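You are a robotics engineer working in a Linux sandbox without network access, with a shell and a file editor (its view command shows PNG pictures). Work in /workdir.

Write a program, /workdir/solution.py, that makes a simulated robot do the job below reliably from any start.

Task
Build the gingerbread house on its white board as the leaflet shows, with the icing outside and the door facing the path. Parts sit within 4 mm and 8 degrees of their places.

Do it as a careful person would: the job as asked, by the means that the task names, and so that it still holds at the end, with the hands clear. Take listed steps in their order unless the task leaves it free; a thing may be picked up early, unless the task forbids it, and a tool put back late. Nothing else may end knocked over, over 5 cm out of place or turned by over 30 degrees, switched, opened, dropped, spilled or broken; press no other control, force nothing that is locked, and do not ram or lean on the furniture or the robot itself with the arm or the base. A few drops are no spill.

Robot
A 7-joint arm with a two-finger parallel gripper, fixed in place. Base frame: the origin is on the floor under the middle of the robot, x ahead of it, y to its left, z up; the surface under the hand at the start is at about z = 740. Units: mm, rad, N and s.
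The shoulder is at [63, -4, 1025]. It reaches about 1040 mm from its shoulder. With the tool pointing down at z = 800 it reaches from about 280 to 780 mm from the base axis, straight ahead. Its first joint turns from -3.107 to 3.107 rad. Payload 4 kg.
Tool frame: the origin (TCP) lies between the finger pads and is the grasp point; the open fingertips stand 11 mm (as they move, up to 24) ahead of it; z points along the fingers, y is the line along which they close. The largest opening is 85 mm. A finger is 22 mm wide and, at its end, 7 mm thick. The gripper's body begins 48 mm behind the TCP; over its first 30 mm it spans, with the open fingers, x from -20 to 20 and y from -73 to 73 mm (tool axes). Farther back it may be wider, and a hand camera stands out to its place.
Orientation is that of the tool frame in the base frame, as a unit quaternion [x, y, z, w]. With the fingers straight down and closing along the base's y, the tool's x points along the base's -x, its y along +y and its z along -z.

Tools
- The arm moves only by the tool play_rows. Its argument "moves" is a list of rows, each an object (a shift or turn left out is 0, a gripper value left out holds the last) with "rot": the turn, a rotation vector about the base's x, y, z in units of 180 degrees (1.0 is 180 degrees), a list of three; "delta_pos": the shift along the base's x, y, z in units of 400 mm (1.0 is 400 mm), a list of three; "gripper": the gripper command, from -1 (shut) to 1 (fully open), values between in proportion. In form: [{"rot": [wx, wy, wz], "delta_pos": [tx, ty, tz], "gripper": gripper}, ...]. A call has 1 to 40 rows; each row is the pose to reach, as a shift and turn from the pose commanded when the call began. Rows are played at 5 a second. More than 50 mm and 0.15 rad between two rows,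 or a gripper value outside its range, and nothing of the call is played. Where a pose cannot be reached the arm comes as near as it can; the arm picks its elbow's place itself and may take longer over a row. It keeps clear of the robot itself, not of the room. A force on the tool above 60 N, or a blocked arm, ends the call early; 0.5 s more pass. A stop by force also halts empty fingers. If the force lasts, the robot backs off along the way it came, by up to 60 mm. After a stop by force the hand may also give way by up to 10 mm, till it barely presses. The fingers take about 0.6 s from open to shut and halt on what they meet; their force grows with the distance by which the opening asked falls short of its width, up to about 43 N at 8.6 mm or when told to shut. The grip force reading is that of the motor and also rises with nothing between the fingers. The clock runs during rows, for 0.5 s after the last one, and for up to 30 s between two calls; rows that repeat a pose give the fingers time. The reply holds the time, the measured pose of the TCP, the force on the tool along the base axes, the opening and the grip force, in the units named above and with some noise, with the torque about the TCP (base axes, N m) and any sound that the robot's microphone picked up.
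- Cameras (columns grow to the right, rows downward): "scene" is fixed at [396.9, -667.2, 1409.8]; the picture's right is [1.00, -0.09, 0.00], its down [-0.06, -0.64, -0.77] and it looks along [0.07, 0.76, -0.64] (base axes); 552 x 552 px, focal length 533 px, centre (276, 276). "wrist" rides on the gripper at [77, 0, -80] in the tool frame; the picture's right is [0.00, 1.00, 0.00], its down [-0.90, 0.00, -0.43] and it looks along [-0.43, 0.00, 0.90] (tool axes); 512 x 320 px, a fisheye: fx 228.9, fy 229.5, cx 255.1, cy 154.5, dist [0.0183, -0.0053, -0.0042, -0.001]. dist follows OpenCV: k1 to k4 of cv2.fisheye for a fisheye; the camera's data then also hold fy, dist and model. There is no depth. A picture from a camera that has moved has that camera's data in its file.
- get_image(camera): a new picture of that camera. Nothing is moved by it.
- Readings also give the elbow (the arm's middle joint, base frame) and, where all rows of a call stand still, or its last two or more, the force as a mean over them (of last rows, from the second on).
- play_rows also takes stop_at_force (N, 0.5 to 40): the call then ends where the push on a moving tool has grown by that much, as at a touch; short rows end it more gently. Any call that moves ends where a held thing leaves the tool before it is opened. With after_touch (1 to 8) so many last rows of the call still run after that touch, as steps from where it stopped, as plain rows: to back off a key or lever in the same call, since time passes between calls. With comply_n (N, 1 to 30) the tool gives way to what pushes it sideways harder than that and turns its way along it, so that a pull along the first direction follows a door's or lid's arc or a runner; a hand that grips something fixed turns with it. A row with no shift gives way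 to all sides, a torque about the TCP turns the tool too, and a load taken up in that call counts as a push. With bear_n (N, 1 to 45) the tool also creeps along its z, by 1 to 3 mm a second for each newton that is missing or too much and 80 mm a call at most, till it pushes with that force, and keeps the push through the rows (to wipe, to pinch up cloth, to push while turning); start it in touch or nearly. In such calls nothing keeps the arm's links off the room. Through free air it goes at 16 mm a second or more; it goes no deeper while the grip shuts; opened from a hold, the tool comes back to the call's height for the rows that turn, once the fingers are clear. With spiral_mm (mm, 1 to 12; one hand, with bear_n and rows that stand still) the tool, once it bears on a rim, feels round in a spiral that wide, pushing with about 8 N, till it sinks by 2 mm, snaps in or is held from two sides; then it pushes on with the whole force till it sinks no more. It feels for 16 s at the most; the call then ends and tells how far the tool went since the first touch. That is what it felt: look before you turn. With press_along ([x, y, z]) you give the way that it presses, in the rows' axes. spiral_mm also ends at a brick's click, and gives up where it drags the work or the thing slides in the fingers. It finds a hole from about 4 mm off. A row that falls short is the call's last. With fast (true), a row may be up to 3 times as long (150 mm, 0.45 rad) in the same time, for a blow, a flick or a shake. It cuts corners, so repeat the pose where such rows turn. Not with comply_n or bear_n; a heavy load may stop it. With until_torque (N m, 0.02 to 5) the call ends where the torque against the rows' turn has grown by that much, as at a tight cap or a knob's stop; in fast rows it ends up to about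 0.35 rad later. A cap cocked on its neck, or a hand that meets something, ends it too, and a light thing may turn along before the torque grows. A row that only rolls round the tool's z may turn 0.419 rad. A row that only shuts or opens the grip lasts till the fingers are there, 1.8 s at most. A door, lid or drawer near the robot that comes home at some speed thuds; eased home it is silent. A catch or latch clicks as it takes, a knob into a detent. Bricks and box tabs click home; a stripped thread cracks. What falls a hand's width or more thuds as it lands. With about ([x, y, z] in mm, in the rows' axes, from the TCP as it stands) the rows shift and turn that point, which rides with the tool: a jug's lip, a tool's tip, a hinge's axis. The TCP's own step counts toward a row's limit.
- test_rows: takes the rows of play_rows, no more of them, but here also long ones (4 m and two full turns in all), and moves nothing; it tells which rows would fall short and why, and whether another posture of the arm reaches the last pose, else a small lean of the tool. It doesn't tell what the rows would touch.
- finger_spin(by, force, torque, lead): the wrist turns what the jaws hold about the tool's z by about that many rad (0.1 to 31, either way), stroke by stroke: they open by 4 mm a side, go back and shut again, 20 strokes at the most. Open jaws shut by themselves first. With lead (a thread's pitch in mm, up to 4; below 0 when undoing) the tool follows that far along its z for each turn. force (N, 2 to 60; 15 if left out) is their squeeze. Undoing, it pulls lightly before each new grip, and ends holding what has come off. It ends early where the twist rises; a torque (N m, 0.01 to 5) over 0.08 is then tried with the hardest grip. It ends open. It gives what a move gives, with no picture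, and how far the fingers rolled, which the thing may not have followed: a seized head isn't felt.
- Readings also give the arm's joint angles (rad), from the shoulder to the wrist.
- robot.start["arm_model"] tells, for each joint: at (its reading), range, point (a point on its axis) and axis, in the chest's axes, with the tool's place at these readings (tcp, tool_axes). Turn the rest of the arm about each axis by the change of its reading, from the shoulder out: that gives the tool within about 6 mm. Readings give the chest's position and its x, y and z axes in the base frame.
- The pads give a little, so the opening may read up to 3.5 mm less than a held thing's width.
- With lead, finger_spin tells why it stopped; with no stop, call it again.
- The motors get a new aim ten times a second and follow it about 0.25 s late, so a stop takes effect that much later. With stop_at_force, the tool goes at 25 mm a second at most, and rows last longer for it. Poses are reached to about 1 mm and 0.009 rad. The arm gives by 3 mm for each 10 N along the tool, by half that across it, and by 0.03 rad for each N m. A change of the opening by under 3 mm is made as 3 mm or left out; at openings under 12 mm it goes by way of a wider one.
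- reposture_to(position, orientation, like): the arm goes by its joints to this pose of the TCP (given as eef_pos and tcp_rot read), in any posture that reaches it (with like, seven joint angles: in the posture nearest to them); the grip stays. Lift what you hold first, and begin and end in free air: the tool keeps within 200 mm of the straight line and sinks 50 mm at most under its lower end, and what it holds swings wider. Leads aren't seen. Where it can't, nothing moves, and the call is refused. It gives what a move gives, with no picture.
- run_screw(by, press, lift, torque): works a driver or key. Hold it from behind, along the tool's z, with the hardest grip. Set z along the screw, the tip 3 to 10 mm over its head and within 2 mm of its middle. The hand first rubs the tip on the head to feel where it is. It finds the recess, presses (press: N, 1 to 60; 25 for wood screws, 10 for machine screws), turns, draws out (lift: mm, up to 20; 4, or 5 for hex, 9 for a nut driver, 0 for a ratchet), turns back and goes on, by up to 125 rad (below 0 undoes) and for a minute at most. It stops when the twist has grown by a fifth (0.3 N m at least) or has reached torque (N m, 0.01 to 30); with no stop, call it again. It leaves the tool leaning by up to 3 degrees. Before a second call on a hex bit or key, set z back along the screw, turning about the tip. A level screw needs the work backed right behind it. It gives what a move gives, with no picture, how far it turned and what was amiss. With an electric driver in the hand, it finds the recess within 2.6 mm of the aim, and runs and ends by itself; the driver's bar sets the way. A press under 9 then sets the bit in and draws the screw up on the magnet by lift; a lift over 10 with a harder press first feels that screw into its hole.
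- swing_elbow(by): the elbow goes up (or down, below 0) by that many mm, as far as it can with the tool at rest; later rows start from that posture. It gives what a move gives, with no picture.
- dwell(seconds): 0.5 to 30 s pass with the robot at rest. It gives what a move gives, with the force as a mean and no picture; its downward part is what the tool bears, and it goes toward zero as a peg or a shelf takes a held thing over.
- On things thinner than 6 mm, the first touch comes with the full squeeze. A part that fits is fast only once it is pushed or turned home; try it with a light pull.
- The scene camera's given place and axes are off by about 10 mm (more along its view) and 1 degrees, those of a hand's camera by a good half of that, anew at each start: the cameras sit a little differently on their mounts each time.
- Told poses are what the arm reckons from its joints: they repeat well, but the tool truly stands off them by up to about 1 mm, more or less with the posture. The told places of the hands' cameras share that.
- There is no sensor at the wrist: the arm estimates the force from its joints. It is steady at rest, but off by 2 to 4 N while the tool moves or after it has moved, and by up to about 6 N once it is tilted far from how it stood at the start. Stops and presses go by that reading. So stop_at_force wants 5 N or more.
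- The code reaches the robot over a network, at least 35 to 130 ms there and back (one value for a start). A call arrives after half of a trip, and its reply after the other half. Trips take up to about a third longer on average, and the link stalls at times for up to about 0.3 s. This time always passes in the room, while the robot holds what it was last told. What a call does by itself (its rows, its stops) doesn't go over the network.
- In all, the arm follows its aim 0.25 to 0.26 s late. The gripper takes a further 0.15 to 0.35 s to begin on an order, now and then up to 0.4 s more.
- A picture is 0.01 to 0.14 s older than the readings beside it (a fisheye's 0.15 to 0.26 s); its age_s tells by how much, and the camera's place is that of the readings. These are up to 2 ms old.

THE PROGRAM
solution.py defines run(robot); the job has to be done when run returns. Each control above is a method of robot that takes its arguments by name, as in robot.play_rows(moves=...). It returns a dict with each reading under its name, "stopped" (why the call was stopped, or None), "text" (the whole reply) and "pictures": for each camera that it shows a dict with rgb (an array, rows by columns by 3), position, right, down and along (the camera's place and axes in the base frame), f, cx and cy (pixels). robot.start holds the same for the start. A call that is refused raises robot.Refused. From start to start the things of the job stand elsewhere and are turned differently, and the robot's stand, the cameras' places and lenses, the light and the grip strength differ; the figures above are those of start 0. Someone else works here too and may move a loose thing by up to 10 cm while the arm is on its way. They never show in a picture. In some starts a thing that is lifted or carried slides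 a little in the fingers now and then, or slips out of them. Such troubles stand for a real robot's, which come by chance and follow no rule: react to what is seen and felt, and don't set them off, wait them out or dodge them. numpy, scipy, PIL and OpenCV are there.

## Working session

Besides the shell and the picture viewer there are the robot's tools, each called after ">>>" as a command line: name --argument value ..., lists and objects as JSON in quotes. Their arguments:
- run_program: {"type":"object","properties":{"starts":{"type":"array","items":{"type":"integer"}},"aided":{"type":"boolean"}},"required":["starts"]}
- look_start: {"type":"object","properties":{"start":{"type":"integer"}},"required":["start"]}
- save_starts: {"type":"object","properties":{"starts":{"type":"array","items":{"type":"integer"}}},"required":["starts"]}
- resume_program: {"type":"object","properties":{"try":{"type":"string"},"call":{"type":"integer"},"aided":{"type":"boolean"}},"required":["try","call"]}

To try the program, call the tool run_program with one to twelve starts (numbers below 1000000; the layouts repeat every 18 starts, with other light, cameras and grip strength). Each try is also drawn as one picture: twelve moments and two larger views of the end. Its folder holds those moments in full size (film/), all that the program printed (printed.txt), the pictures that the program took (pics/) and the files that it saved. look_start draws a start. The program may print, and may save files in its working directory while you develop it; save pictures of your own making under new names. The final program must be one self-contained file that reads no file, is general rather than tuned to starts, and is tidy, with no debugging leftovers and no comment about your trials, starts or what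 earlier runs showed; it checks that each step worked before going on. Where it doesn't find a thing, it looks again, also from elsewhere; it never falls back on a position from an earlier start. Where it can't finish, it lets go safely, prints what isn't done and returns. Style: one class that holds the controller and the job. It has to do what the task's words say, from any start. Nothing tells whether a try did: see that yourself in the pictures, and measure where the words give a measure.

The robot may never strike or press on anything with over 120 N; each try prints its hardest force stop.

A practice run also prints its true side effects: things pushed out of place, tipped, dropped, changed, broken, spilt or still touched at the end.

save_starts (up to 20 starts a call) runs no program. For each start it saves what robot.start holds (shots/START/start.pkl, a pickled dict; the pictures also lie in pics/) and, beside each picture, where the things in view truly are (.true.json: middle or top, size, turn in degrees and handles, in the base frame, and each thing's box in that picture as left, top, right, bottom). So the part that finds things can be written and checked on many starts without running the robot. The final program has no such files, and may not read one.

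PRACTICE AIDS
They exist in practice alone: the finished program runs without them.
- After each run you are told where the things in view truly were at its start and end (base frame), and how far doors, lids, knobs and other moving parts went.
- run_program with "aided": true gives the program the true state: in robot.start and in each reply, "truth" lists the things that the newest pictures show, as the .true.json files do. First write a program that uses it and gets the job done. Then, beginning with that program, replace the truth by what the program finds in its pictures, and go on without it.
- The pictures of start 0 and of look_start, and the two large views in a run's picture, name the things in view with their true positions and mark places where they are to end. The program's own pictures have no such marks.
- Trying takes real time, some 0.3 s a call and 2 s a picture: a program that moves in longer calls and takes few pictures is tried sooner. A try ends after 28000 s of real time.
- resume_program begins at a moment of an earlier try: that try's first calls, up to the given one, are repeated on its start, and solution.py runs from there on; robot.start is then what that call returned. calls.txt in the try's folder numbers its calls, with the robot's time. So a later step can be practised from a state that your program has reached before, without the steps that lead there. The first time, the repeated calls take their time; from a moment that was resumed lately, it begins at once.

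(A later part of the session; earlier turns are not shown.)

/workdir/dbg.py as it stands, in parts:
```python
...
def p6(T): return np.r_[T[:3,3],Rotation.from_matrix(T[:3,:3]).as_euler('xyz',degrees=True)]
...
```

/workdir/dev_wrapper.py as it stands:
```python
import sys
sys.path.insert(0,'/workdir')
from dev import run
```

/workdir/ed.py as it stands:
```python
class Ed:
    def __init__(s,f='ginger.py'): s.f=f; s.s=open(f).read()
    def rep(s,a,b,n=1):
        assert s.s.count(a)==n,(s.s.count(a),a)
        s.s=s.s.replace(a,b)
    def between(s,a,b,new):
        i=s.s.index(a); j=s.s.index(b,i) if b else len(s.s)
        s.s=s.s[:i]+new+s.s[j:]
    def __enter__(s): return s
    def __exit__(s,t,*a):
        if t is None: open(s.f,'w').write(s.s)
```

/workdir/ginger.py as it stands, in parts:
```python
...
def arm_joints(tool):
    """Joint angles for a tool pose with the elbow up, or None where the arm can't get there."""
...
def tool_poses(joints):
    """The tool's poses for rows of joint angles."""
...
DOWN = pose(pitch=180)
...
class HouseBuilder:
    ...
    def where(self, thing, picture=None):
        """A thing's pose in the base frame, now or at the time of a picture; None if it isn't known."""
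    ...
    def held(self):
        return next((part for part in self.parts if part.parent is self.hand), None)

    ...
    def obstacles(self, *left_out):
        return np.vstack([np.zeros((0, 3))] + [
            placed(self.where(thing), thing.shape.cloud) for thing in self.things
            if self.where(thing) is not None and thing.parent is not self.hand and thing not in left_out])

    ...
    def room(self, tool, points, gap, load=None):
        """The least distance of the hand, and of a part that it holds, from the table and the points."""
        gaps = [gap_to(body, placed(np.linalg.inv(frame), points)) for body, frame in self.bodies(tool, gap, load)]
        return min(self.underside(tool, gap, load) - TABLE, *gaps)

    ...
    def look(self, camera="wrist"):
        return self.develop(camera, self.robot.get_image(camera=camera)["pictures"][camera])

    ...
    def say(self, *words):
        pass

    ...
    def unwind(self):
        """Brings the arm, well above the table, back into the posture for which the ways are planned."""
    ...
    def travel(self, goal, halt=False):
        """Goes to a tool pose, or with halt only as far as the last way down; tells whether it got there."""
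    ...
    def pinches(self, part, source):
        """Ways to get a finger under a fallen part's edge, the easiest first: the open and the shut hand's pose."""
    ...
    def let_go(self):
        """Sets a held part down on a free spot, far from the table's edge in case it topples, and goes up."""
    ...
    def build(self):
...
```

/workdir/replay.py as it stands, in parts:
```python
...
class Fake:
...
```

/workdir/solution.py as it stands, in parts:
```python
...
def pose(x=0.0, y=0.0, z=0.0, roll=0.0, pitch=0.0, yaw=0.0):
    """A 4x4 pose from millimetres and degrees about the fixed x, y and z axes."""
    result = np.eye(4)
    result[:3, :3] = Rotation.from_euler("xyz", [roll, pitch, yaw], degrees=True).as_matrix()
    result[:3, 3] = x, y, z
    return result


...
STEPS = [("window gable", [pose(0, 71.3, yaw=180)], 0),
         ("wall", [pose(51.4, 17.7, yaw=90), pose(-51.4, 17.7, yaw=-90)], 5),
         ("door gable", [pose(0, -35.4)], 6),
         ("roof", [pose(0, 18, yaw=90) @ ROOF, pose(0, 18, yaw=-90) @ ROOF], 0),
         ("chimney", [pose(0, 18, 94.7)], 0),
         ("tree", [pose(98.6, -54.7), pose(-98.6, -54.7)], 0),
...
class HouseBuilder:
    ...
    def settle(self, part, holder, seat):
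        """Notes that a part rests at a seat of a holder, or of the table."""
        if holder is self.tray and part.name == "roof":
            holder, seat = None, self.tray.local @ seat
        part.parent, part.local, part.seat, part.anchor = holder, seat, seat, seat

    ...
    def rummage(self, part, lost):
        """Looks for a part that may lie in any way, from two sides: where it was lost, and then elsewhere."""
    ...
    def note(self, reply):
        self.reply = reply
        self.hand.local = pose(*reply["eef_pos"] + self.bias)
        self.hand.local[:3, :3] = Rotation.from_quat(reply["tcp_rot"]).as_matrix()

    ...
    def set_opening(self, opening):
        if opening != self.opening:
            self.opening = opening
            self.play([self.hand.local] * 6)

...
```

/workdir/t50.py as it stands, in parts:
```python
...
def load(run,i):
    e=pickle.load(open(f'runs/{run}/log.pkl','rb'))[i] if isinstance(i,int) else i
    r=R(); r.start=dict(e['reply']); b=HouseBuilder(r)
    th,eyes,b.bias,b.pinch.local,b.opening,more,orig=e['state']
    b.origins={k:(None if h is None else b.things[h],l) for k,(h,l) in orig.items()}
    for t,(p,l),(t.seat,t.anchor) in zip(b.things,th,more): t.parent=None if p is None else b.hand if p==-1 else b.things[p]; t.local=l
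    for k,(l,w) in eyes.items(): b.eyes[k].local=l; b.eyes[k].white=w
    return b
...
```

```bash
cd /workdir && sed -n 885,1078p ginger.py
```

```text
    def search(self, picture, thing, centre, span, doubt=1):
        """Looks for a loose thing in a picture, and puts it at the best place if that is sure."""
        before, trials, maps = thing.local, [], self.unexplained(picture, thing)
        for frame in self.candidates(picture, maps, thing, pose(z=TABLE + thing.height), centre, span, 6):
            thing.local, spread = frame, self.spread(thing)
            spread[2] = max(spread[2], doubt)
            share = self.fit([picture], [(thing, spread)], (7, 4, 2))[0]
            points, colours, weights = self.probe(picture, thing, True)
            column, row = np.clip(project(picture, points).round().astype(int), 0, np.array(maps.shape[1::-1]) - 1).T
            likeness = np.where(in_view(picture, project(picture, points)), maps[row, column, colours], 0.35) @ weights
            trials.append((share, likeness, thing.local))
        share, likeness, frame = max(trials, key=lambda trial: trial[0] + trial[1])
        self.say("search", thing, share, likeness, frame)
        sure = min(share - SURE.get(thing.name, 0.6), likeness - 0.45) > max(0.6 - likeness, 0)
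        thing.local = frame if sure else before
        return sure

    def say(self, *words):
        pass

    def hidden(self, part, camera):
        """The share of a part that other things hide from a camera."""
        points, behind = placed(self.where(part), part.shape.probes[::10]), False
        for thing in self.things:
            if thing is not part and self.where(thing) is not None:
                ends = placed(np.linalg.inv(self.where(thing)), np.vstack([camera[:3, 3], points]))
                behind |= cast(thing.shape, ends[0], ends[1:] - ends[0])[0] < 1
        return np.mean(behind)

    def viewpoint(self, spot, height, roll=None, subject=None):
        """Takes the wrist camera to where it sees a spot on the table, and a part there, from some height."""
        options, roll = [], self.reply["joint angles"][6] if roll is None else roll
        for yaw, tilt in itertools.product(range(0, 360, 15), (0, -15, -30, 15)):
            tool = pose(yaw=yaw) @ pose(pitch=tilt) @ DOWN
            camera = tool @ CAMERA
            tool[:3, 3] = np.r_[spot[:2], TABLE] + camera[:3, 2] * height / camera[2, 2] - camera[:3, 3]
            if np.isfinite(strain(tool)) and (self.leaflet.local is not None or tool[0, 3] < 640):
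                price = strain(tool) + 15 * abs(arm_joints(tool)[6] - roll) + abs(tilt + 10) / 2
                options.append((price + (150 * self.hidden(subject, tool @ CAMERA) if subject else 0), tool))
        points = self.obstacles()
        for _, tool in sorted(options, key=lambda option: option[0]):
            if self.room(tool, points, self.reply["finger_gap"], self.held()) > 30:
                return self.travel(tool)
        return False

    def find(self, thing, doubt=1):
        """Looks for a loose thing that isn't where it was thought to be: near there first, then all over."""
        if thing.tumbled:
            return self.rummage(thing, placed(thing.local, thing.shape.centre))
        stack = [other for other in self.roofs + [self.tray]
                 if other.parent is None and other.local is not None and not other.tumbled]

        def views():
            if thing.local is not None:
                yield thing.local[:2, 3], 330
            yield from ((np.array(spot), 400) for spot in SURVEY)
            before = thing.local
            if self.search(self.look("scene"), thing, np.array(SURVEY[0]), (350, 550), 12):
                spot, thing.local = thing.local[:2, 3], before
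                yield from ((spot, height) for height in (330, 250))

        for spot, height in views():
            self.viewpoint(spot, height)
            picture = self.look()
            group = [thing]
            if thing in stack:
                group = [other for other in stack if other is thing or not self.track(picture, other)]
            if thing in self.search_all(picture, group, spot, doubt):
                return picture
            if thing.local is not None and self.track(picture, thing):
                return picture
        if thing.name in KINDS and thing.local is not None:
            return self.rummage(thing, thing.local[:3, 3])
        raise RuntimeError(f"the {thing.name} is nowhere to be seen")

    def rummage(self, part, lost):
        """Looks for a part that may lie in any way, from two sides: where it was lost, and then elsewhere."""
        part.parent, part.tumbled = None, True
        for spot in [lost[:2]] + [np.array(spot) for spot in SURVEY]:
            part.local, roll = None, np.copysign(1.1, self.reply["joint angles"][6])
            pictures = [self.look() for side in (1, -1) if self.viewpoint(spot, 290, roll * side)]
            for holder in (self.board, self.rack, self.tray) if pictures else ():
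                self.track(pictures[-1], holder)
            if pictures and self.search_tumbled(pictures, self.side_view(), part, spot):
                return pictures[-1]
        raise RuntimeError(f"the {part.name} has fallen and is nowhere to be seen")

    def search_tumbled(self, pictures, side, part, spot):
        """Looks for a part in every attitude, and puts it at the pose that all the pictures bear out, if any."""
        turns = [pose(roll=roll) @ pose(yaw=spin) for roll in range(0, 181, 30)
                 for spin in np.arange(0, 360, 360 / max(4 * round(3 * np.sin(np.radians(roll))), 1))
                 if spin == 0 or part.name != "stick"]
        trials, freedom = [], np.r_[np.ones(5), part.name != "stick"]

        def weigh(frame):
            part.local = frame
            share = self.fit(pictures + side, [(part, 12 * freedom)], (10, 7, 4, 3, 2))[0]
            likeness = np.mean([self.likeness(other, part) for other in pictures])
            self.say("guess", part, share, likeness, self.clearance(part), part.local)
            return share + likeness - max(abs(self.clearance(part)) - 3.5, 0) / 5, share, part.local

        for picture in pictures:
            others, guesses = [other for other in pictures + side if other is not picture], []
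            maps = self.unexplained(picture, part)
            for rest in [resting(part.shape, turn, TABLE + 8) for turn in turns]:
                for part.local in self.candidates(picture, maps, part, rest, spot, (150, 150), 5):
                    share = self.fit([picture], [(part, 8 * freedom)], (6, 3, 2))[0]
                    guesses.append((share + self.likeness(picture, part), part.local))
            for _, part.local in sorted(guesses, key=lambda guess: -guess[0])[:12]:
                ray = unit(placed(part.local, part.shape.centre) - (picture.told @ picture.eye.local)[:3, 3])
                depths = []
                for part.local in [pose(*ray * step) @ part.local for step in range(-70, 41, 5)]:
                    depths.append((sum(self.likeness(other, part) for other in others), part.local))
                trials.append(weigh(max(depths, key=lambda entry: entry[0])[1]))
        best = max(trials, key=lambda trial: trial[0])[2]
        trials += [weigh(best @ pose(*step * sign)) for step in 7 * np.diag(freedom)[:5] for sign in (1, -1)]
        merit, share, best = max(trials, key=lambda trial: trial[0])
        sure = min(share - 0.7, merit - 1.5) > (-0.08 if part.shape.radius > 55 else 0)
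        best = max([best, best @ pose(yaw=180)], key=functools.partial(self.evidence, pictures, part))
        part.local = best if sure else None
        self.say("tumbled", part, part.local, merit, share)
        return sure

    def evidence(self, pictures, part, frame):
        """How many of a loose part's marks the pictures show where some pose has them, less those they don't."""
        part.local, evidence = frame, 0
        for marks in filter(None, (self.marks(picture, [part], 2) for picture in pictures)):
            met = (marks.merit * (np.abs(marks.spot) < marks.leeway[:, None])).max(1) > 0.2
            evidence += (met - 0.45) @ marks.trust
        self.say("iced", part, frame, evidence)
        return evidence

    def search_all(self, picture, things, spot, doubt):
        """Looks for things that may have been moved together, and returns those that were found."""
        before = [thing.local for thing in things]
        for thing in things:
            thing.local = None
        found = [thing for thing in things if self.search(picture, thing, spot, (280, 280), doubt)]
        for thing, local in zip(things, before):
            if thing.local is None:
                thing.local = local
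        return found

    def calibrate(self, overview):
        """Finds how the wrist camera really sits, from views of the board with the hand turned about."""
        eye = self.eyes["wrist"]
        for _ in range(4):
            pictures, middle = [overview], self.board.local[:2, 3]
            self.board.local = levelled(self.board.local, TABLE + self.board.height)
            side = np.sign(self.reply["joint angles"][6])
            for height, roll, shift in ((270, 1.8, (-30, 50)), (230, 0, (-60, 0)), (230, -1.8, (-30, -50))):
                if not self.viewpoint(middle + shift, height, roll * side):
                    continue
                pictures.append(self.look())
                others, self.things = self.things, [self.board]
                self.fit(pictures, [(eye, [5, 5, 8, 0.7, 0.7, 0.7]), (self.board, [10, 10, 0, 0, 0, 3])],
                         (20, 12, 6, 3, 2))
                shares = [self.fit([picture], [(eye, [0] * 6)], (2,))[0] for picture in pictures]
                self.things = others
                self.say("calibrate", eye, shares, eye.local, self.board.local)
                if min(shares) < 0.65:
                    break
            else:
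                if len(pictures) > 2:
                    return pictures
            eye.local = np.eye(4)
            overview = self.find(self.board, 12)
        raise RuntimeError("the wrist camera's views of the board don't agree")

    def survey(self):
        """Finds the board and the leaflet, calibrates the wrist camera, and then finds all the rest."""
        self.develop("wrist", self.robot.start["pictures"]["wrist"])
        self.eyes["wrist"].white = None
        overview = self.find(self.board, 12)
        if not self.search(overview, self.leaflet, np.array([820, 100]), (150, 300), 12):
            self.find(self.leaflet, 12)
        pictures = self.calibrate(overview)
        self.fit(pictures, [(self.leaflet, self.spread(self.leaflet))], (8, 4, 2))
        loose = self.roofs + [self.tray, self.chimney, self.rack]
        for spot in SURVEY[1:]:
            if self.viewpoint(spot, 400):
                pictures.append(self.look())
                for thing in loose:
                    if thing.local is None and (thing is self.rack) == (spot is SURVEY[2]):
                        self.search(pictures[-1], thing, np.array(spot), (330, 260))
        for thing in loose:
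            if thing.local is None:
                pictures.append(self.find(thing))
        eye = self.eyes["wrist"]
        self.fit(pictures, [(eye, [2, 2, 2, 0.4, 0.4, 0.4])]
                 + [(thing, self.spread(thing)) for thing in loose + [self.board]], (4, 3, 2))
        self.say("survey", eye.local)
```

```bash
cd /workdir && python - <<'EOF'
from ed import Ed
with Ed() as e:
    e.rep("table.sort(key=lambda spot: np.linalg.norm(spot - part.local[:3, 3]))","table.sort(key=lambda spot: np.linalg.norm(spot - self.where(part)[:3, 3]))")
EOF
cat > replay89.py <<'EOF'
from replay import *
class F2(Fake):
    def play_rows(s,moves,**k):
        s.drop=237 if int(os.path.basename(s.files[0])[:3])<258 else 9999
        return super().play_rows(moves,**k)
class P2(P):
    def set_down(s,part,landing):
        st=dict(things=[(None if t.parent is None else getattr(t.parent,'number',-1),t.local,t.seat,t.anchor,t.tumbled) for t in s.things],
            eyes={k:(e.local,e.white) for k,e in s.eyes.items()},bias=s.bias,pinch=s.pinch.local,opening=s.opening,
            origins={k:(getattr(h,'number',None),l) for k,(h,l) in s.origins.items()},part=part.number,grasp=vars(part.grasp),landing=landing,shifted=s.rack.shifted)
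        pickle.dump(st,open('state89.pkl','wb')); print('hand',p6(s.hand.local),'landing',p6(landing)); sys.exit()
r=F2('039_start89',237); r.b=P2(r); r.b.build()
EOF
time python replay89.py 2>&1 | tail -22
```

```text
   choose window gable [0.73] False [-0.16  0.42 -0.14  0.19  0.06  0.12]
   choose wall [0.84] False [ 0.42  0.17 -0.01  0.07  0.02  0.04]
   present wall 1.00 0.81 [ 0.28  0.01 -0.07 -0.07  0.01  0.03]
   carry wall 28.37 [ 35.08   0.    68.82 180.   -10.   180.  ] [633.97 154.28 759.47  -0.04  -0.05 162.92]
PIC 110_wrist.png wrist check
   track rack 0.69 0.66 [ 0.9   0.51 -0.81  0.03  0.02 -0.08]
PIC 112_wrist.png wrist check
   track rack 0.73 0.70 [ 0.2   0.08  0.14  0.01 -0.08  0.  ]
   choose wall [nan] False [ 0.06 -0.01  0.04  0.05 -0.   -0.09]
PIC 115_wrist.png wrist check
   track rack 0.72 0.67 [ 0.04  0.06  0.2   0.03  0.09 -0.04]
   gripped wall 6.80 40 [ 0.1  -0.01 -0.09  0.33 -0.08 -0.32]
PIC 117_wrist.png wrist check
PIC 120_wrist.png wrist check
PIC 121_scene.png scene side_view
   side 0.86 [ 10.75   1.32 -10.41  -0.11   0.01  -0.8 ]
   choose wall [0.67] False [ 0.11 -0.2   0.07 -0.1  -0.12 -0.01]
PIC 123_wrist.png wrist check
   track board 0.85 0.35 [ 0.14 -2.16  0.48  0.06 -0.04 -1.57]
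PIC 126_wrist.png scene side_view
Stopped: .
Not done: door gable, wall, tree, tree, roof, roof, chimney, stick, stick.
real	0m22.121s
user	0m34.455s
sys	0m0.449s
```

```bash
cd /workdir && cat > replay89.py <<'EOF'
from replay import *
class P2(P):
    def carry_out(s,name,*a):
        if name=='wall':
            st=dict(things=[(None if t.parent is None else getattr(t.parent,'number',-1),t.local,t.seat,t.anchor,t.tumbled) for t in s.things],
                eyes={k:(e.local,e.white) for k,e in s.eyes.items()},bias=s.bias,pinch=s.pinch.local,
                origins={k:(getattr(h,'number',None),l) for k,(h,l) in s.origins.items()})
            pickle.dump(st,open('state89.pkl','wb')); print([(t.name,p6(s.where(t))) for t in s.things]); sys.exit()
        super().carry_out(name,*a)
r=Fake('039_start89',237); r.b=P2(r); r.b.build()
EOF
python replay89.py 2>&1 | tail -1; sed -n 208,222p runs/039_start89/calls.txt; cat resume.json; grep -n "robot.start\['clock'\]" dev.py
```

```text
[('board', array([ 602.25,  111.02,  759.52,    0.07,    0.05, -107.01])), ('rack', array([ 581.79,  377.85,  754.94,    0.02,    0.02, -107.83])), ('tray', array([ 577.9 , -179.31,  756.06,   -0.07,   -0.07,  -91.75])), ('leaflet', array([861.13, 111.6 , 738.45,   0.01,  -0.04, -86.84])), ('window gable', array([670.43,  90.17, 759.61,  -0.07,  -0.05,  72.99])), ('door gable', array([ 638.91,  359.48,  754.96,    0.02,    0.02, -107.83])), ('wall', array([ 524.68,  396.23,  754.92,    0.02,    0.02, -107.83])), ('wall', array([ 581.79,  377.85,  754.94,    0.02,    0.02, -107.83])), ('tree', array([ 480.42,  454.59,  754.92,    0.02,    0.02, -107.83])), ('tree', array([ 454.7 ,  374.62,  754.89,    0.02,    0.02, -107.83])), ('roof', array([ 615.71, -278.46,  754.1 ,    1.74,  -10.69,   76.61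])), ('roof', array([ 463.06, -251.27,  755.16,   -0.52,    0.37, -152.37])), ('chimney', array([788.45, -41.12, 739.68,   0.02,   0.03, -25.25])), ('stick', array([ 704.66, -123.15,  745.84,   -0.07,   -0.07,  -91.75])), ('stick', array([ 701.  , -243.1 ,  745.99,   -0.07,   -0.07,  -91.75]))]
208 341.6 s get_image
209 341.6 s get_image
210 348.7 s play_rows
211 348.7 s get_image
212 349.1 s get_image
213 351.1 s play_rows
214 351.2 s get_image
215 353.3 s play_rows
216 356.9 s play_rows
217 356.9 s get_image
218 359.8 s play_rows
219 359.8 s get_image
220 364.2 s get_image
221 368.4 s play_rows
222 368.4 s get_image
["026_start45", 165]
83:    if robot.start['clock']>1:
```

```bash
cd /workdir && ls runs/026_start45/log.pkl && cat > hook.py <<'EOF'
st=pickle.load(open('/workdir/state89.pkl','rb'))
for t,(p,l,t.seat,t.anchor,t.tumbled) in zip(b.things,st['things']): t.parent=None if p is None else b.things[p]; t.local=l
for k,(l,w) in st['eyes'].items(): b.eyes[k].local=l; b.eyes[k].white=w
b.bias=st['bias']; b.pinch.local=st['pinch']; b.origins={}; b.robot.n=214; b.opening=13.5
b.note(robot.start)
b.rack.local=pose(582.5,386,755,yaw=-106); b.rack.shifted=True
b.settle(b.things[5],b.board,STEPS[2][1][0])
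b.settle(b.things[6],b.board,STEPS[1][1][0]); b.settle(b.things[7],b.board,STEPS[1][1][1])
r0,r1=b.roofs
b.origins[r0.number]=(b.tray,np.linalg.inv(b.tray.local)@r0.local); b.origins[r1.number]=(b.tray,np.linalg.inv(b.tray.local)@r1.local)
b.settle(r0,b.board,STEPS[3][1][0])
r1.parent=r1.local=None; r1.lost=np.array([625.,170,900])
b.set_opening(44)
b.rummage(r1,r1.lost)
b.build()
EOF
cp dev_wrapper.py solution.py
```

```text
runs/026_start45/log.pkl
```

>>> resume_program --try "039_start89" --call 214

```text
start 89: the program ran to its end; ended at 820 s after 237 calls; force stops 0; side effects: none; picture: runs/041_start89/film.png
truly, at the start (base frame, mm): slotted house board middle [602.0, 110.0, 750.0], turned -107.0 degrees; gingerbread window gable middle [740.0, 375.0, 807.0], turned -90.0 degrees; gingerbread door gable middle [680.0, 375.0, 807.0], turned -90.0 degrees; gingerbread wall middle [620.0, 375.0, 783.0], turned -90.0 degrees; gingerbread roof middle [616.0, -282.0, 766.0], turned 76.0 degrees; gingerbread fir tree middle [500.0, 417.0, 784.0], turned -90.0 degrees; peppermint stick middle [705.0, -124.0, 781.0], turned -91.0 degrees; gingerbread wall middle [560.0, 375.0, 783.0], turned -90.0 degrees; gingerbread roof middle [463.0, -252.0, 768.0], turned -152.0 degrees; gingerbread fir tree middle [500.0, 333.0, 784.0], turned -90.0 degrees; peppermint stick middle [702.0, -244.0, 781.0], turned -91.0 degrees; gingerbread chimney middle [789.0, -42.0, 767.0], turned 155.0 degrees
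truly, at the end (base frame, mm): slotted house board middle [602.0, 110.0, 750.0], turned -107.0 degrees; gingerbread window gable middle [671.0, 89.0, 811.0], turned 73.0 degrees; gingerbread door gable middle [569.0, 120.0, 811.0], turned -107.0 degrees; gingerbread roof middle [632.0, 145.0, 851.0], turned 163.0 degrees; gingerbread fir tree middle [521.0, 32.0, 788.0], turned -107.0 degrees; peppermint stick middle [537.0, 168.0, 785.0], turned -47.0 degrees; gingerbread wall middle [605.0, 56.0, 787.0], turned -17.0 degrees; gingerbread roof middle [608.0, 64.0, 851.0], turned -17.0 degrees; gingerbread fir tree middle [579.0, 221.0, 788.0], turned -107.0 degrees; peppermint stick middle [515.0, 99.0, 785.0], turned -47.0 degrees; gingerbread chimney middle [619.0, 105.0, 882.0], turned -107.0 degrees; wall rack middle [581.0, 377.0, 748.0], turned -108.0 degrees; roof rack middle [579.0, -180.0, 748.0], turned -91.0 degrees
The house is built.
```

```bash
cd /workdir && grep -v "guess\|track\|choose\|side\|iced" runs/041_start89/dev.txt | head -70 | cut -c1-250
```

```text
#0 c217 t=358 rummage wrist real=5 q=[ 0.9  0.8  0.4  1.1 -0.   1.4  1.3]
   short None [-0.1 -0.3 -0.5] [-16.29  20.22  16.1   -0.34  -0.07   0.03]
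#1 c220 t=370 rummage wrist real=12 q=[ 0.2  0.9  0.8  1.  -0.8  1.6 -0.8]
   tumbled roof [ 658.52  232.33  778.75 -125.9    -0.42  161.43] 1.61 0.83
   lay_flat roof 15.35 [ 658.52  232.33  778.75 -125.9    -0.42  161.43] [576.78 242.18 812.63 120.76  46.97 110.28] [ 555.04 -102.84  841.13 -120.48  -13.31  158.64]
   short None [-0.2  1.   0.1] [ 4.4  16.27  8.1   0.08 -0.06 -0.02]
#3 c225 t=415 pinch_up wrist real=100 q=[ 1.9  1.5  1.7  2.4  0.8 -0.6  0.3]
   short None [-0.3 -3.5 -4.7] [ 4.28 -7.84 -6.55 -0.16  0.02  0.34]
   pinched 6.70 [-1.9 -2.5 -3. ]
   lifted 6.70 [-1.5 -3.4 -2.5]
#5 c232 t=429 pinch_up wrist real=112 q=[ 1.7  1.7  1.6  2.3  0.7 -0.6  0.2]
   unwind [ 485.6     3.07 1053.37  179.76    0.08   90.16] [ 0.45  0.29  0.61  1.54 -0.17  1.36  1.75] 1046.95
   hop [ 479.3     1.37 1050.97 -179.68   -0.     90.16] [ 0.29  0.27  0.39  1.55 -0.1   1.34  1.69] [ 0.3   0.29  0.41  1.54 -0.11  1.35  1.69]
   hop [ 481.8     1.67 1049.87 -179.27   -0.08   90.16] [ 0.14  0.27  0.2   1.54 -0.06  1.35  1.64] [ 0.15  0.28  0.2   1.53 -0.06  1.35  1.63]
   hop [ 485.      2.77 1053.27 -179.84   -0.     90.16] [ 0.01  0.27  0.02  1.52 -0.01  1.35  1.58] [0.   0.27 0.   1.52 0.   1.34 1.57]
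#6 c238 t=446 approach wrist real=130 q=[ 0.2  1.  -0.   1.   0.8  1.9  2.6]
#7 c240 t=448 approach wrist real=132 q=[ 0.2  1.1 -0.   1.   0.8  1.8  2.5]
   relax [ 0.1 -0.4  1. ] [ 1.41  0.8   2.74 -0.72  0.1  -0.38]
#8 c246 t=465 rummage wrist real=146 q=[0.1 0.6 0.1 1.3 0.2 1.3 1.2]
#9 c249 t=478 rummage wrist real=154 q=[-0.4  0.6  0.8  1.4 -0.6  1.5 -0.9]
   tumbled roof [ 524.49 -170.82  755.66   -0.47   -0.17   87.98] 1.81 0.91
   carry roof 27.42 [  0.59   0.    35.31 180.   -20.   180.  ] [630.3  138.5  842.32  39.99   0.02 162.88]
#11 c253 t=514 approach wrist real=222 q=[ 0.4  0.7  0.9  1.7 -0.2  0.9 -1.1]
#13 c256 t=516 approach wrist real=226 q=[ 0.4  0.8  0.8  1.8 -0.3  0.7 -1.1]
#15 c259 t=520 rummage wrist real=229 q=[-0.4  0.7  0.7  1.2 -0.6  1.6 -0.7]
#16 c262 t=533 rummage wrist real=236 q=[0.1 0.6 0.1 1.3 0.2 1.3 1.2]
   tumbled roof [ 585.14 -162.76  755.12   -0.26    0.01   86.54] 1.82 0.93
   carry roof 25.96 [   0.51    0.29   35.31  180.    -20.   -150.  ] [629.66 136.6  841.82  39.89  -0.14 162.96]
#18 c266 t=574 approach wrist real=312 q=[ 0.3  0.6  0.7  1.6 -0.2  0.8 -0.7]
#20 c269 t=576 approach wrist real=315 q=[ 0.2  0.8  0.6  1.7 -0.3  0.6 -0.7]
#22 c273 t=580 reach wrist real=318 q=[ 0.2  0.8  0.6  1.7 -0.3  0.5 -0.7]
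   gripped roof 17.90 13.40 [ 0.98 -0.51 -1.8  -0.37  0.39 -0.09]
#24 c277 t=584 grip wrist real=323 q=[ 0.2  0.8  0.6  1.7 -0.3  0.5 -0.7]
#25 c279 t=585 take wrist real=325 q=[ 0.2  0.8  0.6  1.7 -0.3  0.6 -0.7]
#27 c282 t=592 approach wrist real=333 q=[ 0.7  0.9  0.5  0.8  0.2  1.5 -0.1]
#29 c285 t=595 approach wrist real=337 q=[ 0.8  1.   0.5  1.   0.2  1.4 -0.2]
#31 c289 t=598 put wrist real=342 q=[ 0.8  1.   0.5  1.1  0.2  1.3 -0.2]
   entry roof [-0.08 -0.74 15.87 -0.01  0.24 -0.18]
   sunk roof [-0.19  0.76 -0.06  0.    0.22 -0.19] [1.6 1.3 0.1]
#33 c295 t=607 release wrist real=352 q=[ 0.8  1.   0.5  1.   0.2  1.3 -0.2]
   present roof 0.89 0.86 [ 0.07 -0.13 -0.11  0.05 -0.14  0.01]
   carry chimney 9.17 [ -2.43   0.    61.79 180.   -10.    -0.  ] [ 619.6   105.56  853.46    0.11   -0.2  -107.03]
#35 c299 t=614 approach wrist real=358 q=[ 0.   1.1  0.3  0.4 -0.2  1.5 -0.3]
#37 c302 t=616 approach wrist real=361 q=[ 0.1  1.1  0.3  0.7 -0.2  1.2 -0.3]
#39 c306 t=620 reach wrist real=364 q=[ 0.1  1.1  0.3  0.8 -0.3  1.1 -0.3]
   gripped chimney 17.90 34.20 [-0.93 -0.89 -0.12 -0.06  0.08 -0.07]
#41 c309 t=623 grip wrist real=368 q=[ 0.1  1.1  0.3  0.8 -0.3  1.1 -0.3]
#42 c311 t=624 take wrist real=370 q=[ 0.1  1.1  0.3  0.8 -0.3  1.2 -0.3]
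#44 c314 t=633 approach wrist real=378 q=[ 0.   0.6 -0.1  1.3 -0.1  1.2  1.2]
#46 c318 t=637 put wrist real=384 q=[ 0.1  0.7 -0.1  1.3 -0.1  1.2  1.2]
   entry chimney [-1.47 -0.46 29.7  -0.13  1.56  0.21]
   relax [ 0.7 -0.3  2.6] [ 0.49  0.25  2.3   0.05 -0.07  0.23]
   sunk chimney [-0.98  0.31  1.28 -0.09 -0.07  0.22] [0.5 0.4 0.3]
#48 c325 t=648 release wrist real=398 q=[ 0.   0.6 -0.1  1.3 -0.1  1.2  1.2]
   present chimney 0.95 0.94 [-0.2   0.28  0.55  0.05 -0.24  0.47]
   carry tree 0.55 [ -0.   0.  58. 180.   0. 180.] [ 578.95  220.99  759.22    0.08   -0.07 -106.94]
#50 c329 t=656 approach wrist real=405 q=[ 0.7  0.6 -0.   1.3  0.   1.2  0.5]
#51 c331 t=658 approach wrist real=407 q=[ 0.7  0.7 -0.   1.4  0.   1.   0.5]
#52 c334 t=662 reach wrist real=410 q=[ 0.7  0.8 -0.   1.5  0.   0.9  0.5]
   gripped tree 6.70 33.80 [-0.83  0.21  0.44  0.09  0.33 -0.3 ]
#53 c336 t=664 grip wrist real=413 q=[ 0.7  0.8 -0.   1.5  0.   0.9  0.5]
#54 c338 t=666 take wrist real=415 q=[ 0.7  0.7 -0.1  1.4  0.   0.9  0.5]
#56 c341 t=670 approach wrist real=421 q=[ 0.4  0.6 -0.   1.1  0.   1.4  0.9]
#58 c344 t=673 approach wrist real=426 q=[ 0.4  0.8 -0.   1.3  0.   1.   0.9]
#60 c348 t=677 put wrist real=432 q=[ 0.4  0.8 -0.   1.4  0.   0.9  0.9]
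   entry tree [-0.36 -0.19 14.06  0.08  0.26  0.17]
   relax [-1.   1.3  4.4] [-0.21  0.28  2.15  0.34  0.13  0.07]
   sunk tree [ 0.13  0.09  1.15  0.34 -0.13  0.06] [0.  0.8 0.7]
#62 c355 t=686 release wrist real=443 q=[ 0.4  0.8 -0.   1.3  0.   1.   0.9]
   present tree 1.00 0.67 [ 0.42  0.    0.03 -0.18  0.01 -0.01]
```

```bash
cd /workdir && python - <<'EOF'
s=open('hook.py').read()
s=s[:s.index("r1.parent=r1.local=None")]+'''
b.robot.n=237; b.opening=0; r1.tumbled=True; r1.parent=None
fallen=pose(658.52,232.33,778.75); fallen[:3,:3]=Rotation.from_euler('xyz',[-125.9,-0.42,161.43],degrees=True).as_matrix(); r1.local=fallen
pinch=b.pinches(r1,fallen)[0]
r1.parent,r1.grasp,r1.lifted=b.hand,pinch,True
r1.local=r1.anchor=np.linalg.inv(pinch.tool)
b.look(); b.unwind(); b.look(); b.look('scene')
b.let_go(); b.look()
'''
open('hook.py','w').write(s)
EOF
```

```text
(no output)
```

>>> resume_program --try "039_start89" --call 237

```text
start 89: the program ran to its end; ended at 505 s after 29 calls; force stops 0; side effects: none; picture: runs/042_start89/film.png
truly, at the start (base frame, mm): slotted house board middle [602.0, 110.0, 750.0], turned -107.0 degrees; gingerbread window gable middle [740.0, 375.0, 807.0], turned -90.0 degrees; gingerbread door gable middle [680.0, 375.0, 807.0], turned -90.0 degrees; gingerbread wall middle [620.0, 375.0, 783.0], turned -90.0 degrees; gingerbread roof middle [616.0, -282.0, 766.0], turned 76.0 degrees; gingerbread fir tree middle [500.0, 417.0, 784.0], turned -90.0 degrees; peppermint stick middle [705.0, -124.0, 781.0], turned -91.0 degrees; gingerbread wall middle [560.0, 375.0, 783.0], turned -90.0 degrees; gingerbread roof middle [463.0, -252.0, 768.0], turned -152.0 degrees; gingerbread fir tree middle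 [500.0, 333.0, 784.0], turned -90.0 degrees; peppermint stick middle [702.0, -244.0, 781.0], turned -91.0 degrees; gingerbread chimney middle [789.0, -42.0, 767.0], turned 155.0 degrees
truly, at the end (base frame, mm): slotted house board middle [602.0, 110.0, 750.0], turned -107.0 degrees; gingerbread window gable middle [671.0, 90.0, 811.0], turned 73.0 degrees; gingerbread door gable middle [569.0, 121.0, 811.0], turned -107.0 degrees; gingerbread roof middle [570.0, -161.0, 768.0], turned 137.0 degrees; gingerbread fir tree middle [480.0, 459.0, 784.0], turned -106.0 degrees; peppermint stick middle [705.0, -124.0, 781.0], turned -91.0 degrees; gingerbread wall middle [605.0, 56.0, 787.0], turned -17.0 degrees; gingerbread roof middle [608.0, 65.0, 851.0], turned -17.0 degrees; gingerbread fir tree middle [456.0, 378.0, 784.0], turned -106.0 degrees; peppermint stick middle [702.0, -244.0, 781.0], turned -91.0 degrees; gingerbread chimney middle [789.0, -42.0, 767.0], turned 155.0 degrees; roof rack middle [579.0, -180.0, 748.0], turned -91.0 degrees
```

```bash
cd /workdir && cat runs/042_start89/dev.txt | head -40 | cut -c1-250; cat runs/042_start89/calls.txt | tail -30 | tr '\n' ';'
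```

```text
#0 c238 t=446 <module> wrist real=3 q=[ 0.9  0.7  1.7  1.5  2.4 -1.7 -0.8]
   short None [ 0.2  0.5 -2.3] [-10.98 -25.32  13.69  -0.24   0.08  -0.16]
   unwind [ 505.41   10.93 1063.57 -179.76    0.08   89.84] [ 0.88  0.74  1.69  1.55  2.41 -1.67 -0.81] 1046.60
   hop [ 802.11  -18.17 1172.57  120.8    15.64  102.01] [ 0.59  0.53  1.1   1.56  1.66 -0.64 -0.03] [ 0.59  0.58  1.13  1.54  1.61 -0.67 -0.01]
#1 c243 t=452 <module> wrist real=11 q=[ 0.6  0.5  1.1  1.6  1.7 -0.6 -0. ]
#2 c244 t=452 <module> scene real=12 q=[ 0.6  0.5  1.1  1.6  1.7 -0.6 -0. ]
   short None [-1.   0.2 -1.5] [ -6.26 -15.19   8.79   0.41   0.24   0.16]
   unwind [ 495.11    6.34 1058.87  179.6     0.24   90.16] [ 0.88  0.55  1.44  1.56  2.6  -1.5  -1.  ] 1050.00
   hop [ 782.91   19.84 1196.97  117.94   10.65  102.63] [ 0.59  0.42  0.95  1.57  1.76 -0.54 -0.14] [ 0.59  0.45  0.96  1.55  1.73 -0.55 -0.14]
   short None [-1.  -0.1 -2.8] [ 23.19  21.27 -23.64   2.39  -1.22  54.03]
   short None [-0.9 -1.7 -3.7] [ -87.72   83.49 -104.22  -48.87   19.31   -6.89]
   unwind [ 616.01  -76.96 1016.77 -130.3    19.8   -88.17] [-0.3   0.31  0.23  2.08  1.57 -0.68 -3.05] 1009.90
   short None [-2.4 -2.5 -2.9] [ 74.89  37.07 -65.91  12.62  -7.67 124.77]
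   short None [-2.8 -1.4 -2.9] [ -78.94   83.25 -103.62  -49.18   22.06   -8.93]
   unwind [ 614.41  -68.76 1016.77 -129.87   23.03  -88.76] [-0.65  0.33 -0.21  2.08  1.57 -0.56 -3.06] 1006.87
   TEXT 261 stopped in row 8: the held thing left the tool; the commanded pose is now the measured one
   short stopped in row 8: the held thing left the tool; the commanded pose is now the measured one [-0.9 -3.6 -3. ] [ 2.13 -7.74  3.05  0.44  0.14  0.46]
#3 c265 t=505 <module> wrist real=71 q=[-1.7  1.  -1.6  2.4 -0.8 -0.5 -2.7]
#4 c266 t=505 run scene real=72 q=[-1.7  1.  -1.6  2.4 -0.8 -0.5 -2.7]
227 413.1 s play_rows;228 421.9 s play_rows;229 425.4 s play_rows;230 425.4 s get_image;231 425.5 s get_image;232 428.2 s play_rows;233 431.3 s play_rows;234 433.5 s play_rows;235 438.0 s play_rows;236 438.1 s get_image;237 445.5 s play_rows;238 446.8 s get_image;239 448.1 s play_rows;240 451.8 s reposture_to;241 451.9 s get_image;242 452.0 s get_image;243 456.0 s play_rows;244 459.8 s reposture_to;245 468.7 s play_rows;246 474.9 s play_rows;247 476.1 s play_rows;248 477.8 s play_rows;249 479.1 s play_rows;250 488.7 s play_rows;251 490.7 s play_rows;252 494.9 s play_rows;253 497.2 s play_rows;254 505.2 s play_rows;255 505.2 s get_image;256 505.3 s get_image;
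```

View /workdir/runs/042_start89/film.png

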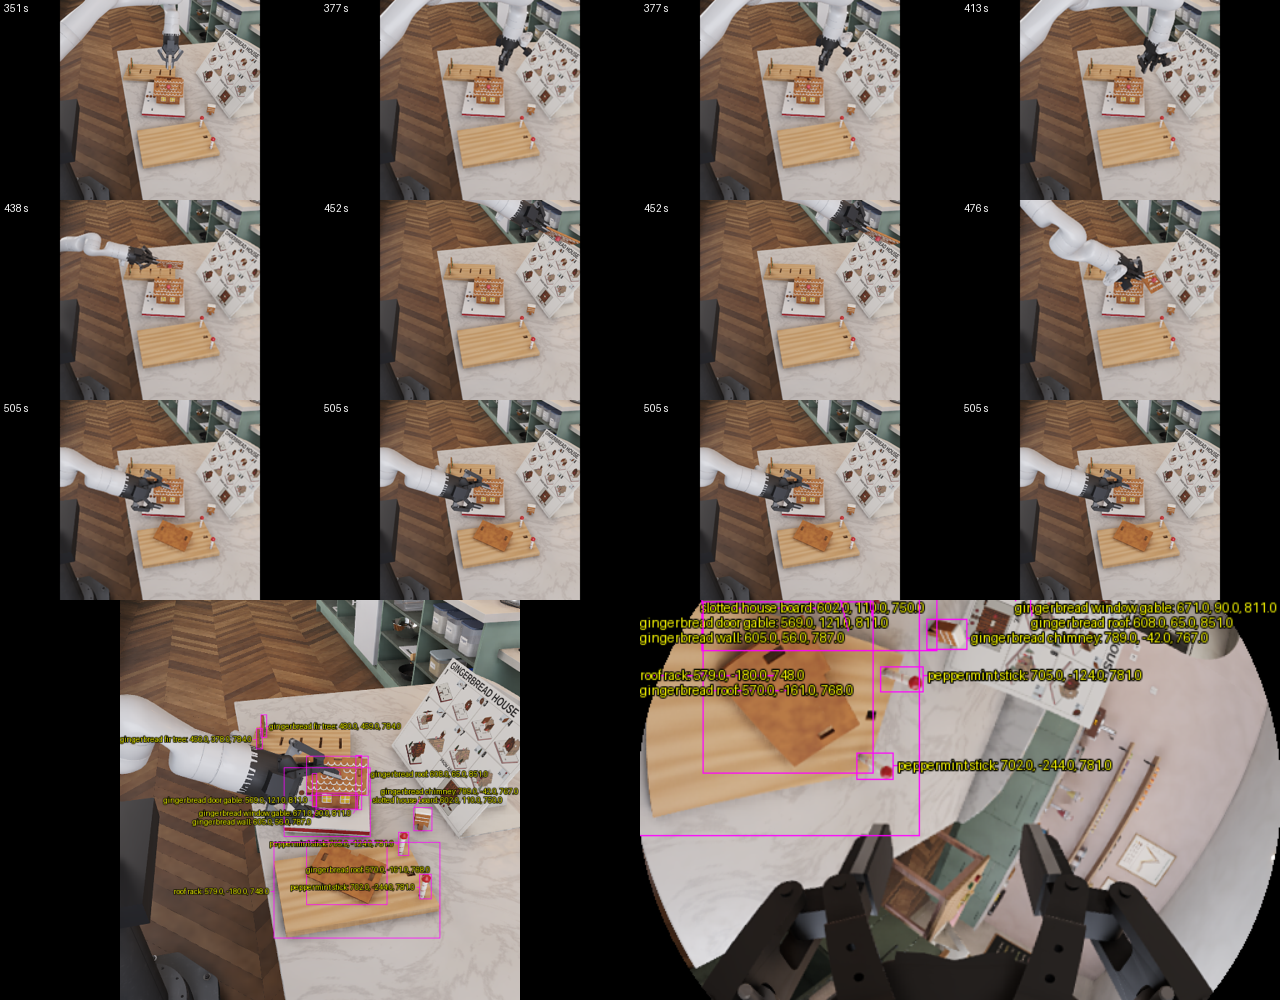

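```bash
cd /workdir && cp hook.py hook_letgo.py && cat > hook.py <<'EOF'
b.opening=0; b.bias=np.zeros(3); b.note(robot.start)
print([ (j['range']) for j in robot.start.get('arm_model',{}).get('joints',[])] if isinstance(robot.start.get('arm_model'),dict) else robot.start.get('arm_model'))
rest = pose(480, 0, 1050, yaw=-90) @ DOWN
st=np.linspace(b.reply["joint angles"], arm_joints(rest), 13)
for joints, tool in zip(st[1:], tool_poses(st)[1:]):
    try:
        b.note(robot.reposture_to(position=tool[:3, 3].tolist(), like=joints.tolist(), orientation=Rotation.from_matrix(tool[:3, :3]).as_quat().tolist()))
        print('ok',p6(tool),joints,np.array(b.reply['joint angles']),b.reply['clock'],b.reply['finger_gap'],b.reply['text'].split('\n')[0][:100])
    except robot.Refused as e: print('no',p6(tool),joints,e)
EOF
```

```text
(no output)
```

>>> resume_program --try "039_start89" --call 237

```text
start 89: the program ran to its end; ended at 464 s after 13 calls; force stops 0; side effects: wj roof0 is still touched; picture: runs/043_start89/film.png
truly, at the start (base frame, mm): slotted house board middle [602.0, 110.0, 750.0], turned -107.0 degrees; gingerbread window gable middle [740.0, 375.0, 807.0], turned -90.0 degrees; gingerbread door gable middle [680.0, 375.0, 807.0], turned -90.0 degrees; gingerbread wall middle [620.0, 375.0, 783.0], turned -90.0 degrees; gingerbread roof middle [616.0, -282.0, 766.0], turned 76.0 degrees; gingerbread fir tree middle [500.0, 417.0, 784.0], turned -90.0 degrees; peppermint stick middle [705.0, -124.0, 781.0], turned -91.0 degrees; gingerbread wall middle [560.0, 375.0, 783.0], turned -90.0 degrees; gingerbread roof middle [463.0, -252.0, 768.0], turned -152.0 degrees; gingerbread fir tree middle [500.0, 333.0, 784.0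], turned -90.0 degrees; peppermint stick middle [702.0, -244.0, 781.0], turned -91.0 degrees; gingerbread chimney middle [789.0, -42.0, 767.0], turned 155.0 degrees
truly, at the end (base frame, mm): slotted house board middle [602.0, 110.0, 750.0], turned -107.0 degrees; gingerbread window gable middle [671.0, 90.0, 811.0], turned 73.0 degrees; gingerbread door gable middle [569.0, 121.0, 811.0], turned -107.0 degrees; gingerbread wall middle [635.0, 154.0, 787.0], turned 163.0 degrees; gingerbread roof middle [471.0, 9.0, 962.0], turned 88.0 degrees; gingerbread fir tree middle [480.0, 459.0, 784.0], turned -106.0 degrees; peppermint stick middle [705.0, -124.0, 781.0], turned -91.0 degrees; gingerbread wall middle [605.0, 56.0, 787.0], turned -17.0 degrees; gingerbread roof middle [608.0, 65.0, 851.0], turned -17.0 degrees; gingerbread fir tree middle [456.0, 378.0, 784.0], turned -106.0 degrees; peppermint stick middle [702.0, -244.0, 781.0], turned -91.0 degrees; gingerbread chimney middle [789.0, -42.0, 767.0], turned 155.0 degrees; roof rack middle [579.0, -180.0, 748.0], turned -91.0 degrees
ok [ 621.36 -153.61 1075.84  148.88   17.01   68.69] [0.15 0.35 0.28 1.53 0.4  0.84 1.17] [0.14 0.34 0.27 1.54 0.41 0.84 1.18] 461.1 6.7 clock: 461.1 ok [ 554.25  -84.14 1048.91  165.78   11.02   78.26] [0.07 0.31 0.14 1.53 0.2  1.09 1.37] [0.09 0.31 0.16 1.53 0.2  1.09 1.37] 462.6 6.7 clock: 462.6 ok [ 480.    0. 1050.  180.   -0.   90.] [0.   0.27 0.   1.52 0.   1.34 1.57] [ 0.04  0.27  0.05  1.52 -0.01  1.35  1.58] 464.1 6.7 clock: 464.1
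```

```bash
cd /workdir && cat runs/043_start89/dev.txt | head -40 | cut -c1-300; python -c "
import pickle;print(pickle.load(open('shots/0/start.pkl','rb'))['arm_model'])"
```

```text
[]
ok [ 563.96    5.14 1053.32  163.7    -0.32  102.24] [ 0.81  0.7   1.56  1.55  2.21 -1.42 -0.61] [ 0.86  0.67  1.59  1.58  2.24 -1.42 -0.61] 447.4 6.7 clock: 447.4
ok [ 654.47    8.43 1073.69  147.57    4.06  108.84] [ 0.74  0.66  1.42  1.55  2.01 -1.17 -0.41] [ 0.78  0.63  1.45  1.57  2.04 -1.17 -0.41] 448.8 6.7 clock: 448.8
ok [ 727.43   -1.31 1113.51  132.98   10.45  108.54] [ 0.66  0.62  1.27  1.54  1.81 -0.92 -0.21] [ 0.7   0.6   1.31  1.57  1.81 -0.93 -0.2 ] 450.3 6.7 clock: 450.3
ok [ 776.85  -30.3  1159.68  120.58   15.96  101.94] [ 0.59  0.58  1.13  1.54  1.61 -0.67 -0.01] [ 0.59  0.53  1.1   1.57  1.65 -0.64 -0.01] 451.9 6.7 clock: 451.9
ok [ 800.    -76.55 1196.95  111.62   18.92   91.28] [ 0.52  0.54  0.99  1.54  1.41 -0.41  0.18] [ 0.55  0.53  1.04  1.57  1.41 -0.42  0.18] 453.3 6.7 clock: 453.3
ok [ 797.72 -130.3  1212.9   107.86   19.51   79.64] [ 0.44  0.5   0.85  1.54  1.21 -0.16  0.38] [ 0.43  0.47  0.81  1.56  1.2  -0.14  0.42] 454.8 6.7 clock: 454.8
ok [ 773.77 -177.   1202.01  110.37   19.16   69.82] [0.37 0.47 0.71 1.53 1.   0.09 0.58] [0.37 0.44 0.7  1.56 1.15 0.09 0.46] 456.5 6.7 clock: 456.5
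ok [ 733.37 -201.95 1167.52  118.91   19.08   63.93] [0.3  0.43 0.57 1.53 0.8  0.34 0.78] [0.31 0.41 0.59 1.55 0.8  0.33 0.78] 458.2 6.7 clock: 458.2
ok [ 681.48 -194.96 1120.37  132.35   18.97   63.44] [0.22 0.39 0.42 1.53 0.6  0.59 0.98] [0.21 0.38 0.41 1.54 0.61 0.6  0.98] 459.7 6.7 clock: 459.7
ok [ 621.36 -153.61 1075.84  148.88   17.01   68.69] [0.15 0.35 0.28 1.53 0.4  0.84 1.17] [0.14 0.34 0.27 1.54 0.41 0.84 1.18] 461.1 6.7 clock: 461.1
ok [ 554.25  -84.14 1048.91  165.78   11.02   78.26] [0.07 0.31 0.14 1.53 0.2  1.09 1.37] [0.09 0.31 0.16 1.53 0.2  1.09 1.37] 462.6 6.7 clock: 462.6
ok [ 480.    0. 1050.  180.   -0.   90.] [0.   0.27 0.   1.52 0.   1.34 1.57] [ 0.04  0.27  0.05  1.52 -0.01  1.35  1.58] 464.1 6.7 clock: 464.1
#0 c367 t=464 run scene real=23 q=[ 0.   0.3  0.1  1.5 -0.   1.3  1.6]
{'at': [0.63879, 0.40492, -0.14434, 1.52559, 0.06039, 1.2158, 2.34852], 'range': [[-3.05433, 3.05433], [-2.19911, 2.19911], [-3.05433, 3.05433], [0.03491, 2.53073], [-3.05433, 3.05433], [-2.04204, 2.04204], [-3.05433, 3.05433]], 'point': [[60.0, 0.0, -128.4], [63.2, -4.3, 0.0], [133.5, 40.0, 193.4], [195.6, 93.9, 387.1], [328.3, 237.7, 315.0], [397.9, 308.6, 278.1], [397.7, 308.7, 110.7]], 'axis': [[0.0, 0.0, 1.0], [-0.5962, 0.8028, 0.0], [-0.3162, -0.2349, -0.9192], [-0.6962, 0.7156, 0.0567], [-0.6581, -0.6678, 0.3479], [-0.7122, 0.7019, 0.0002], [0.0004, 0.0001, 1.0]], 'slides': [False, False, False, False, False, False, False], 'tcp': [397.7, 308.6, -31.4], 'tool_axes': [[-1.0, 0.0004, 0.0004], [0.0004, 1.0, -0.0001], [-0.0004, -0.0001, -1.0]]}
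```

```bash
cd /workdir && python - <<'EOF'
from ed import Ed
with Ed() as e:
    e.between('''        stations = np.linspace(self.reply["joint angles"], arm_joints(rest), 16)''','''    def travel(''','''        start, end = self.reply["joint angles"], arm_joints(rest)
        stations = np.linspace(start, end, int(np.abs(end - start).max() / 0.25) + 2)[1:]
        tools, points = tool_poses(stations), self.obstacles()
        self.say("unwind", self.hand.local, self.reply["joint angles"], tools[:, 2, 3].min())
        if all(tool[2, 3] > 980 and self.room(tool, points, 85, self.held()) > 30 for tool in tools):
            with contextlib.suppress(self.robot.Refused):
                for joints, tool in zip(stations, tools):
                    self.note(self.robot.reposture_to(
                        position=tool[:3, 3].tolist(), like=joints.tolist(),
                        orientation=Rotation.from_matrix(tool[:3, :3]).as_quat().tolist()))
        self.say("unwound", self.hand.local, self.reply["joint angles"])

''')
    e.rep('''"""Brings the arm, well above the table, back into the posture for which the ways are planned."""''',
          '''"""Brings the arm, in short hops well above the table, back into the posture for which ways are planned."""''')
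EOF
cp hook_letgo.py hook.py
```

```text
(no output)
```

>>> resume_program --try "039_start89" --call 237

```text
start 89: the program ran to its end; ended at 481 s after 24 calls; force stops 0; side effects: none; picture: runs/044_start89/film.png
truly, at the start (base frame, mm): slotted house board middle [602.0, 110.0, 750.0], turned -107.0 degrees; gingerbread window gable middle [740.0, 375.0, 807.0], turned -90.0 degrees; gingerbread door gable middle [680.0, 375.0, 807.0], turned -90.0 degrees; gingerbread wall middle [620.0, 375.0, 783.0], turned -90.0 degrees; gingerbread roof middle [616.0, -282.0, 766.0], turned 76.0 degrees; gingerbread fir tree middle [500.0, 417.0, 784.0], turned -90.0 degrees; peppermint stick middle [705.0, -124.0, 781.0], turned -91.0 degrees; gingerbread wall middle [560.0, 375.0, 783.0], turned -90.0 degrees; gingerbread roof middle [463.0, -252.0, 768.0], turned -152.0 degrees; gingerbread fir tree middle [500.0, 333.0, 784.0], turned -90.0 degrees; peppermint stick middle [702.0, -244.0, 781.0], turned -91.0 degrees; gingerbread chimney middle [789.0, -42.0, 767.0], turned 155.0 degrees
truly, at the end (base frame, mm): slotted house board middle [602.0, 110.0, 750.0], turned -107.0 degrees; gingerbread window gable middle [671.0, 90.0, 811.0], turned 73.0 degrees; gingerbread door gable middle [569.0, 121.0, 811.0], turned -107.0 degrees; gingerbread roof middle [669.0, -196.0, 768.0], turned 2.0 degrees; gingerbread fir tree middle [480.0, 459.0, 784.0], turned -106.0 degrees; peppermint stick middle [705.0, -124.0, 781.0], turned -91.0 degrees; gingerbread wall middle [605.0, 56.0, 787.0], turned -17.0 degrees; gingerbread roof middle [608.0, 65.0, 851.0], turned -17.0 degrees; gingerbread fir tree middle [456.0, 378.0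, 784.0], turned -106.0 degrees; peppermint stick middle [702.0, -246.0, 781.0], turned -90.0 degrees; gingerbread chimney middle [789.0, -42.0, 767.0], turned 155.0 degrees; roof rack middle [579.0, -180.0, 748.0], turned -91.0 degrees
```

```bash
cd /workdir && cat runs/044_start89/dev.txt | head -40 | cut -c1-250
```

```text
#0 c238 t=446 <module> wrist real=4 q=[ 0.9  0.7  1.7  1.5  2.4 -1.7 -0.8]
   short None [ 1.   0.5 -0.7] [-10.98 -25.32  13.69  -0.24   0.08  -0.16]
   unwind [ 505.41   10.93 1063.57 -179.76    0.08   89.84] [ 0.88  0.74  1.69  1.55  2.41 -1.67 -0.81] 1047.82
   unwound [ 504.91   11.23 1064.87  179.84    0.     90.  ] [ 0.02  0.27  0.04  1.53 -0.01  1.34  1.58]
#1 c253 t=467 <module> wrist real=28 q=[ 0.   0.3  0.   1.5 -0.   1.3  1.6]
#2 c254 t=467 <module> scene real=28 q=[ 0.   0.3  0.   1.5 -0.   1.3  1.6]
   short None [ 0.2  1.6 -1.5] [ -6.53 -14.99   7.84   0.06   0.11  -0.04]
   short stopped in row 10: the force on the tool changed by as much as was asked; the commanded pose now lies on the row's line, as far along as the tool got [ 1.   1.2 -0.6] [ 0.07 -0.37 30.6   0.    0.   -0.  ]
#3 c260 t=481 <module> wrist real=43 q=[-0.3  0.6  0.   1.1 -0.   1.4  1.9]
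#4 c261 t=481 run scene real=43 q=[-0.3  0.6  0.   1.1 -0.   1.4  1.9]
```

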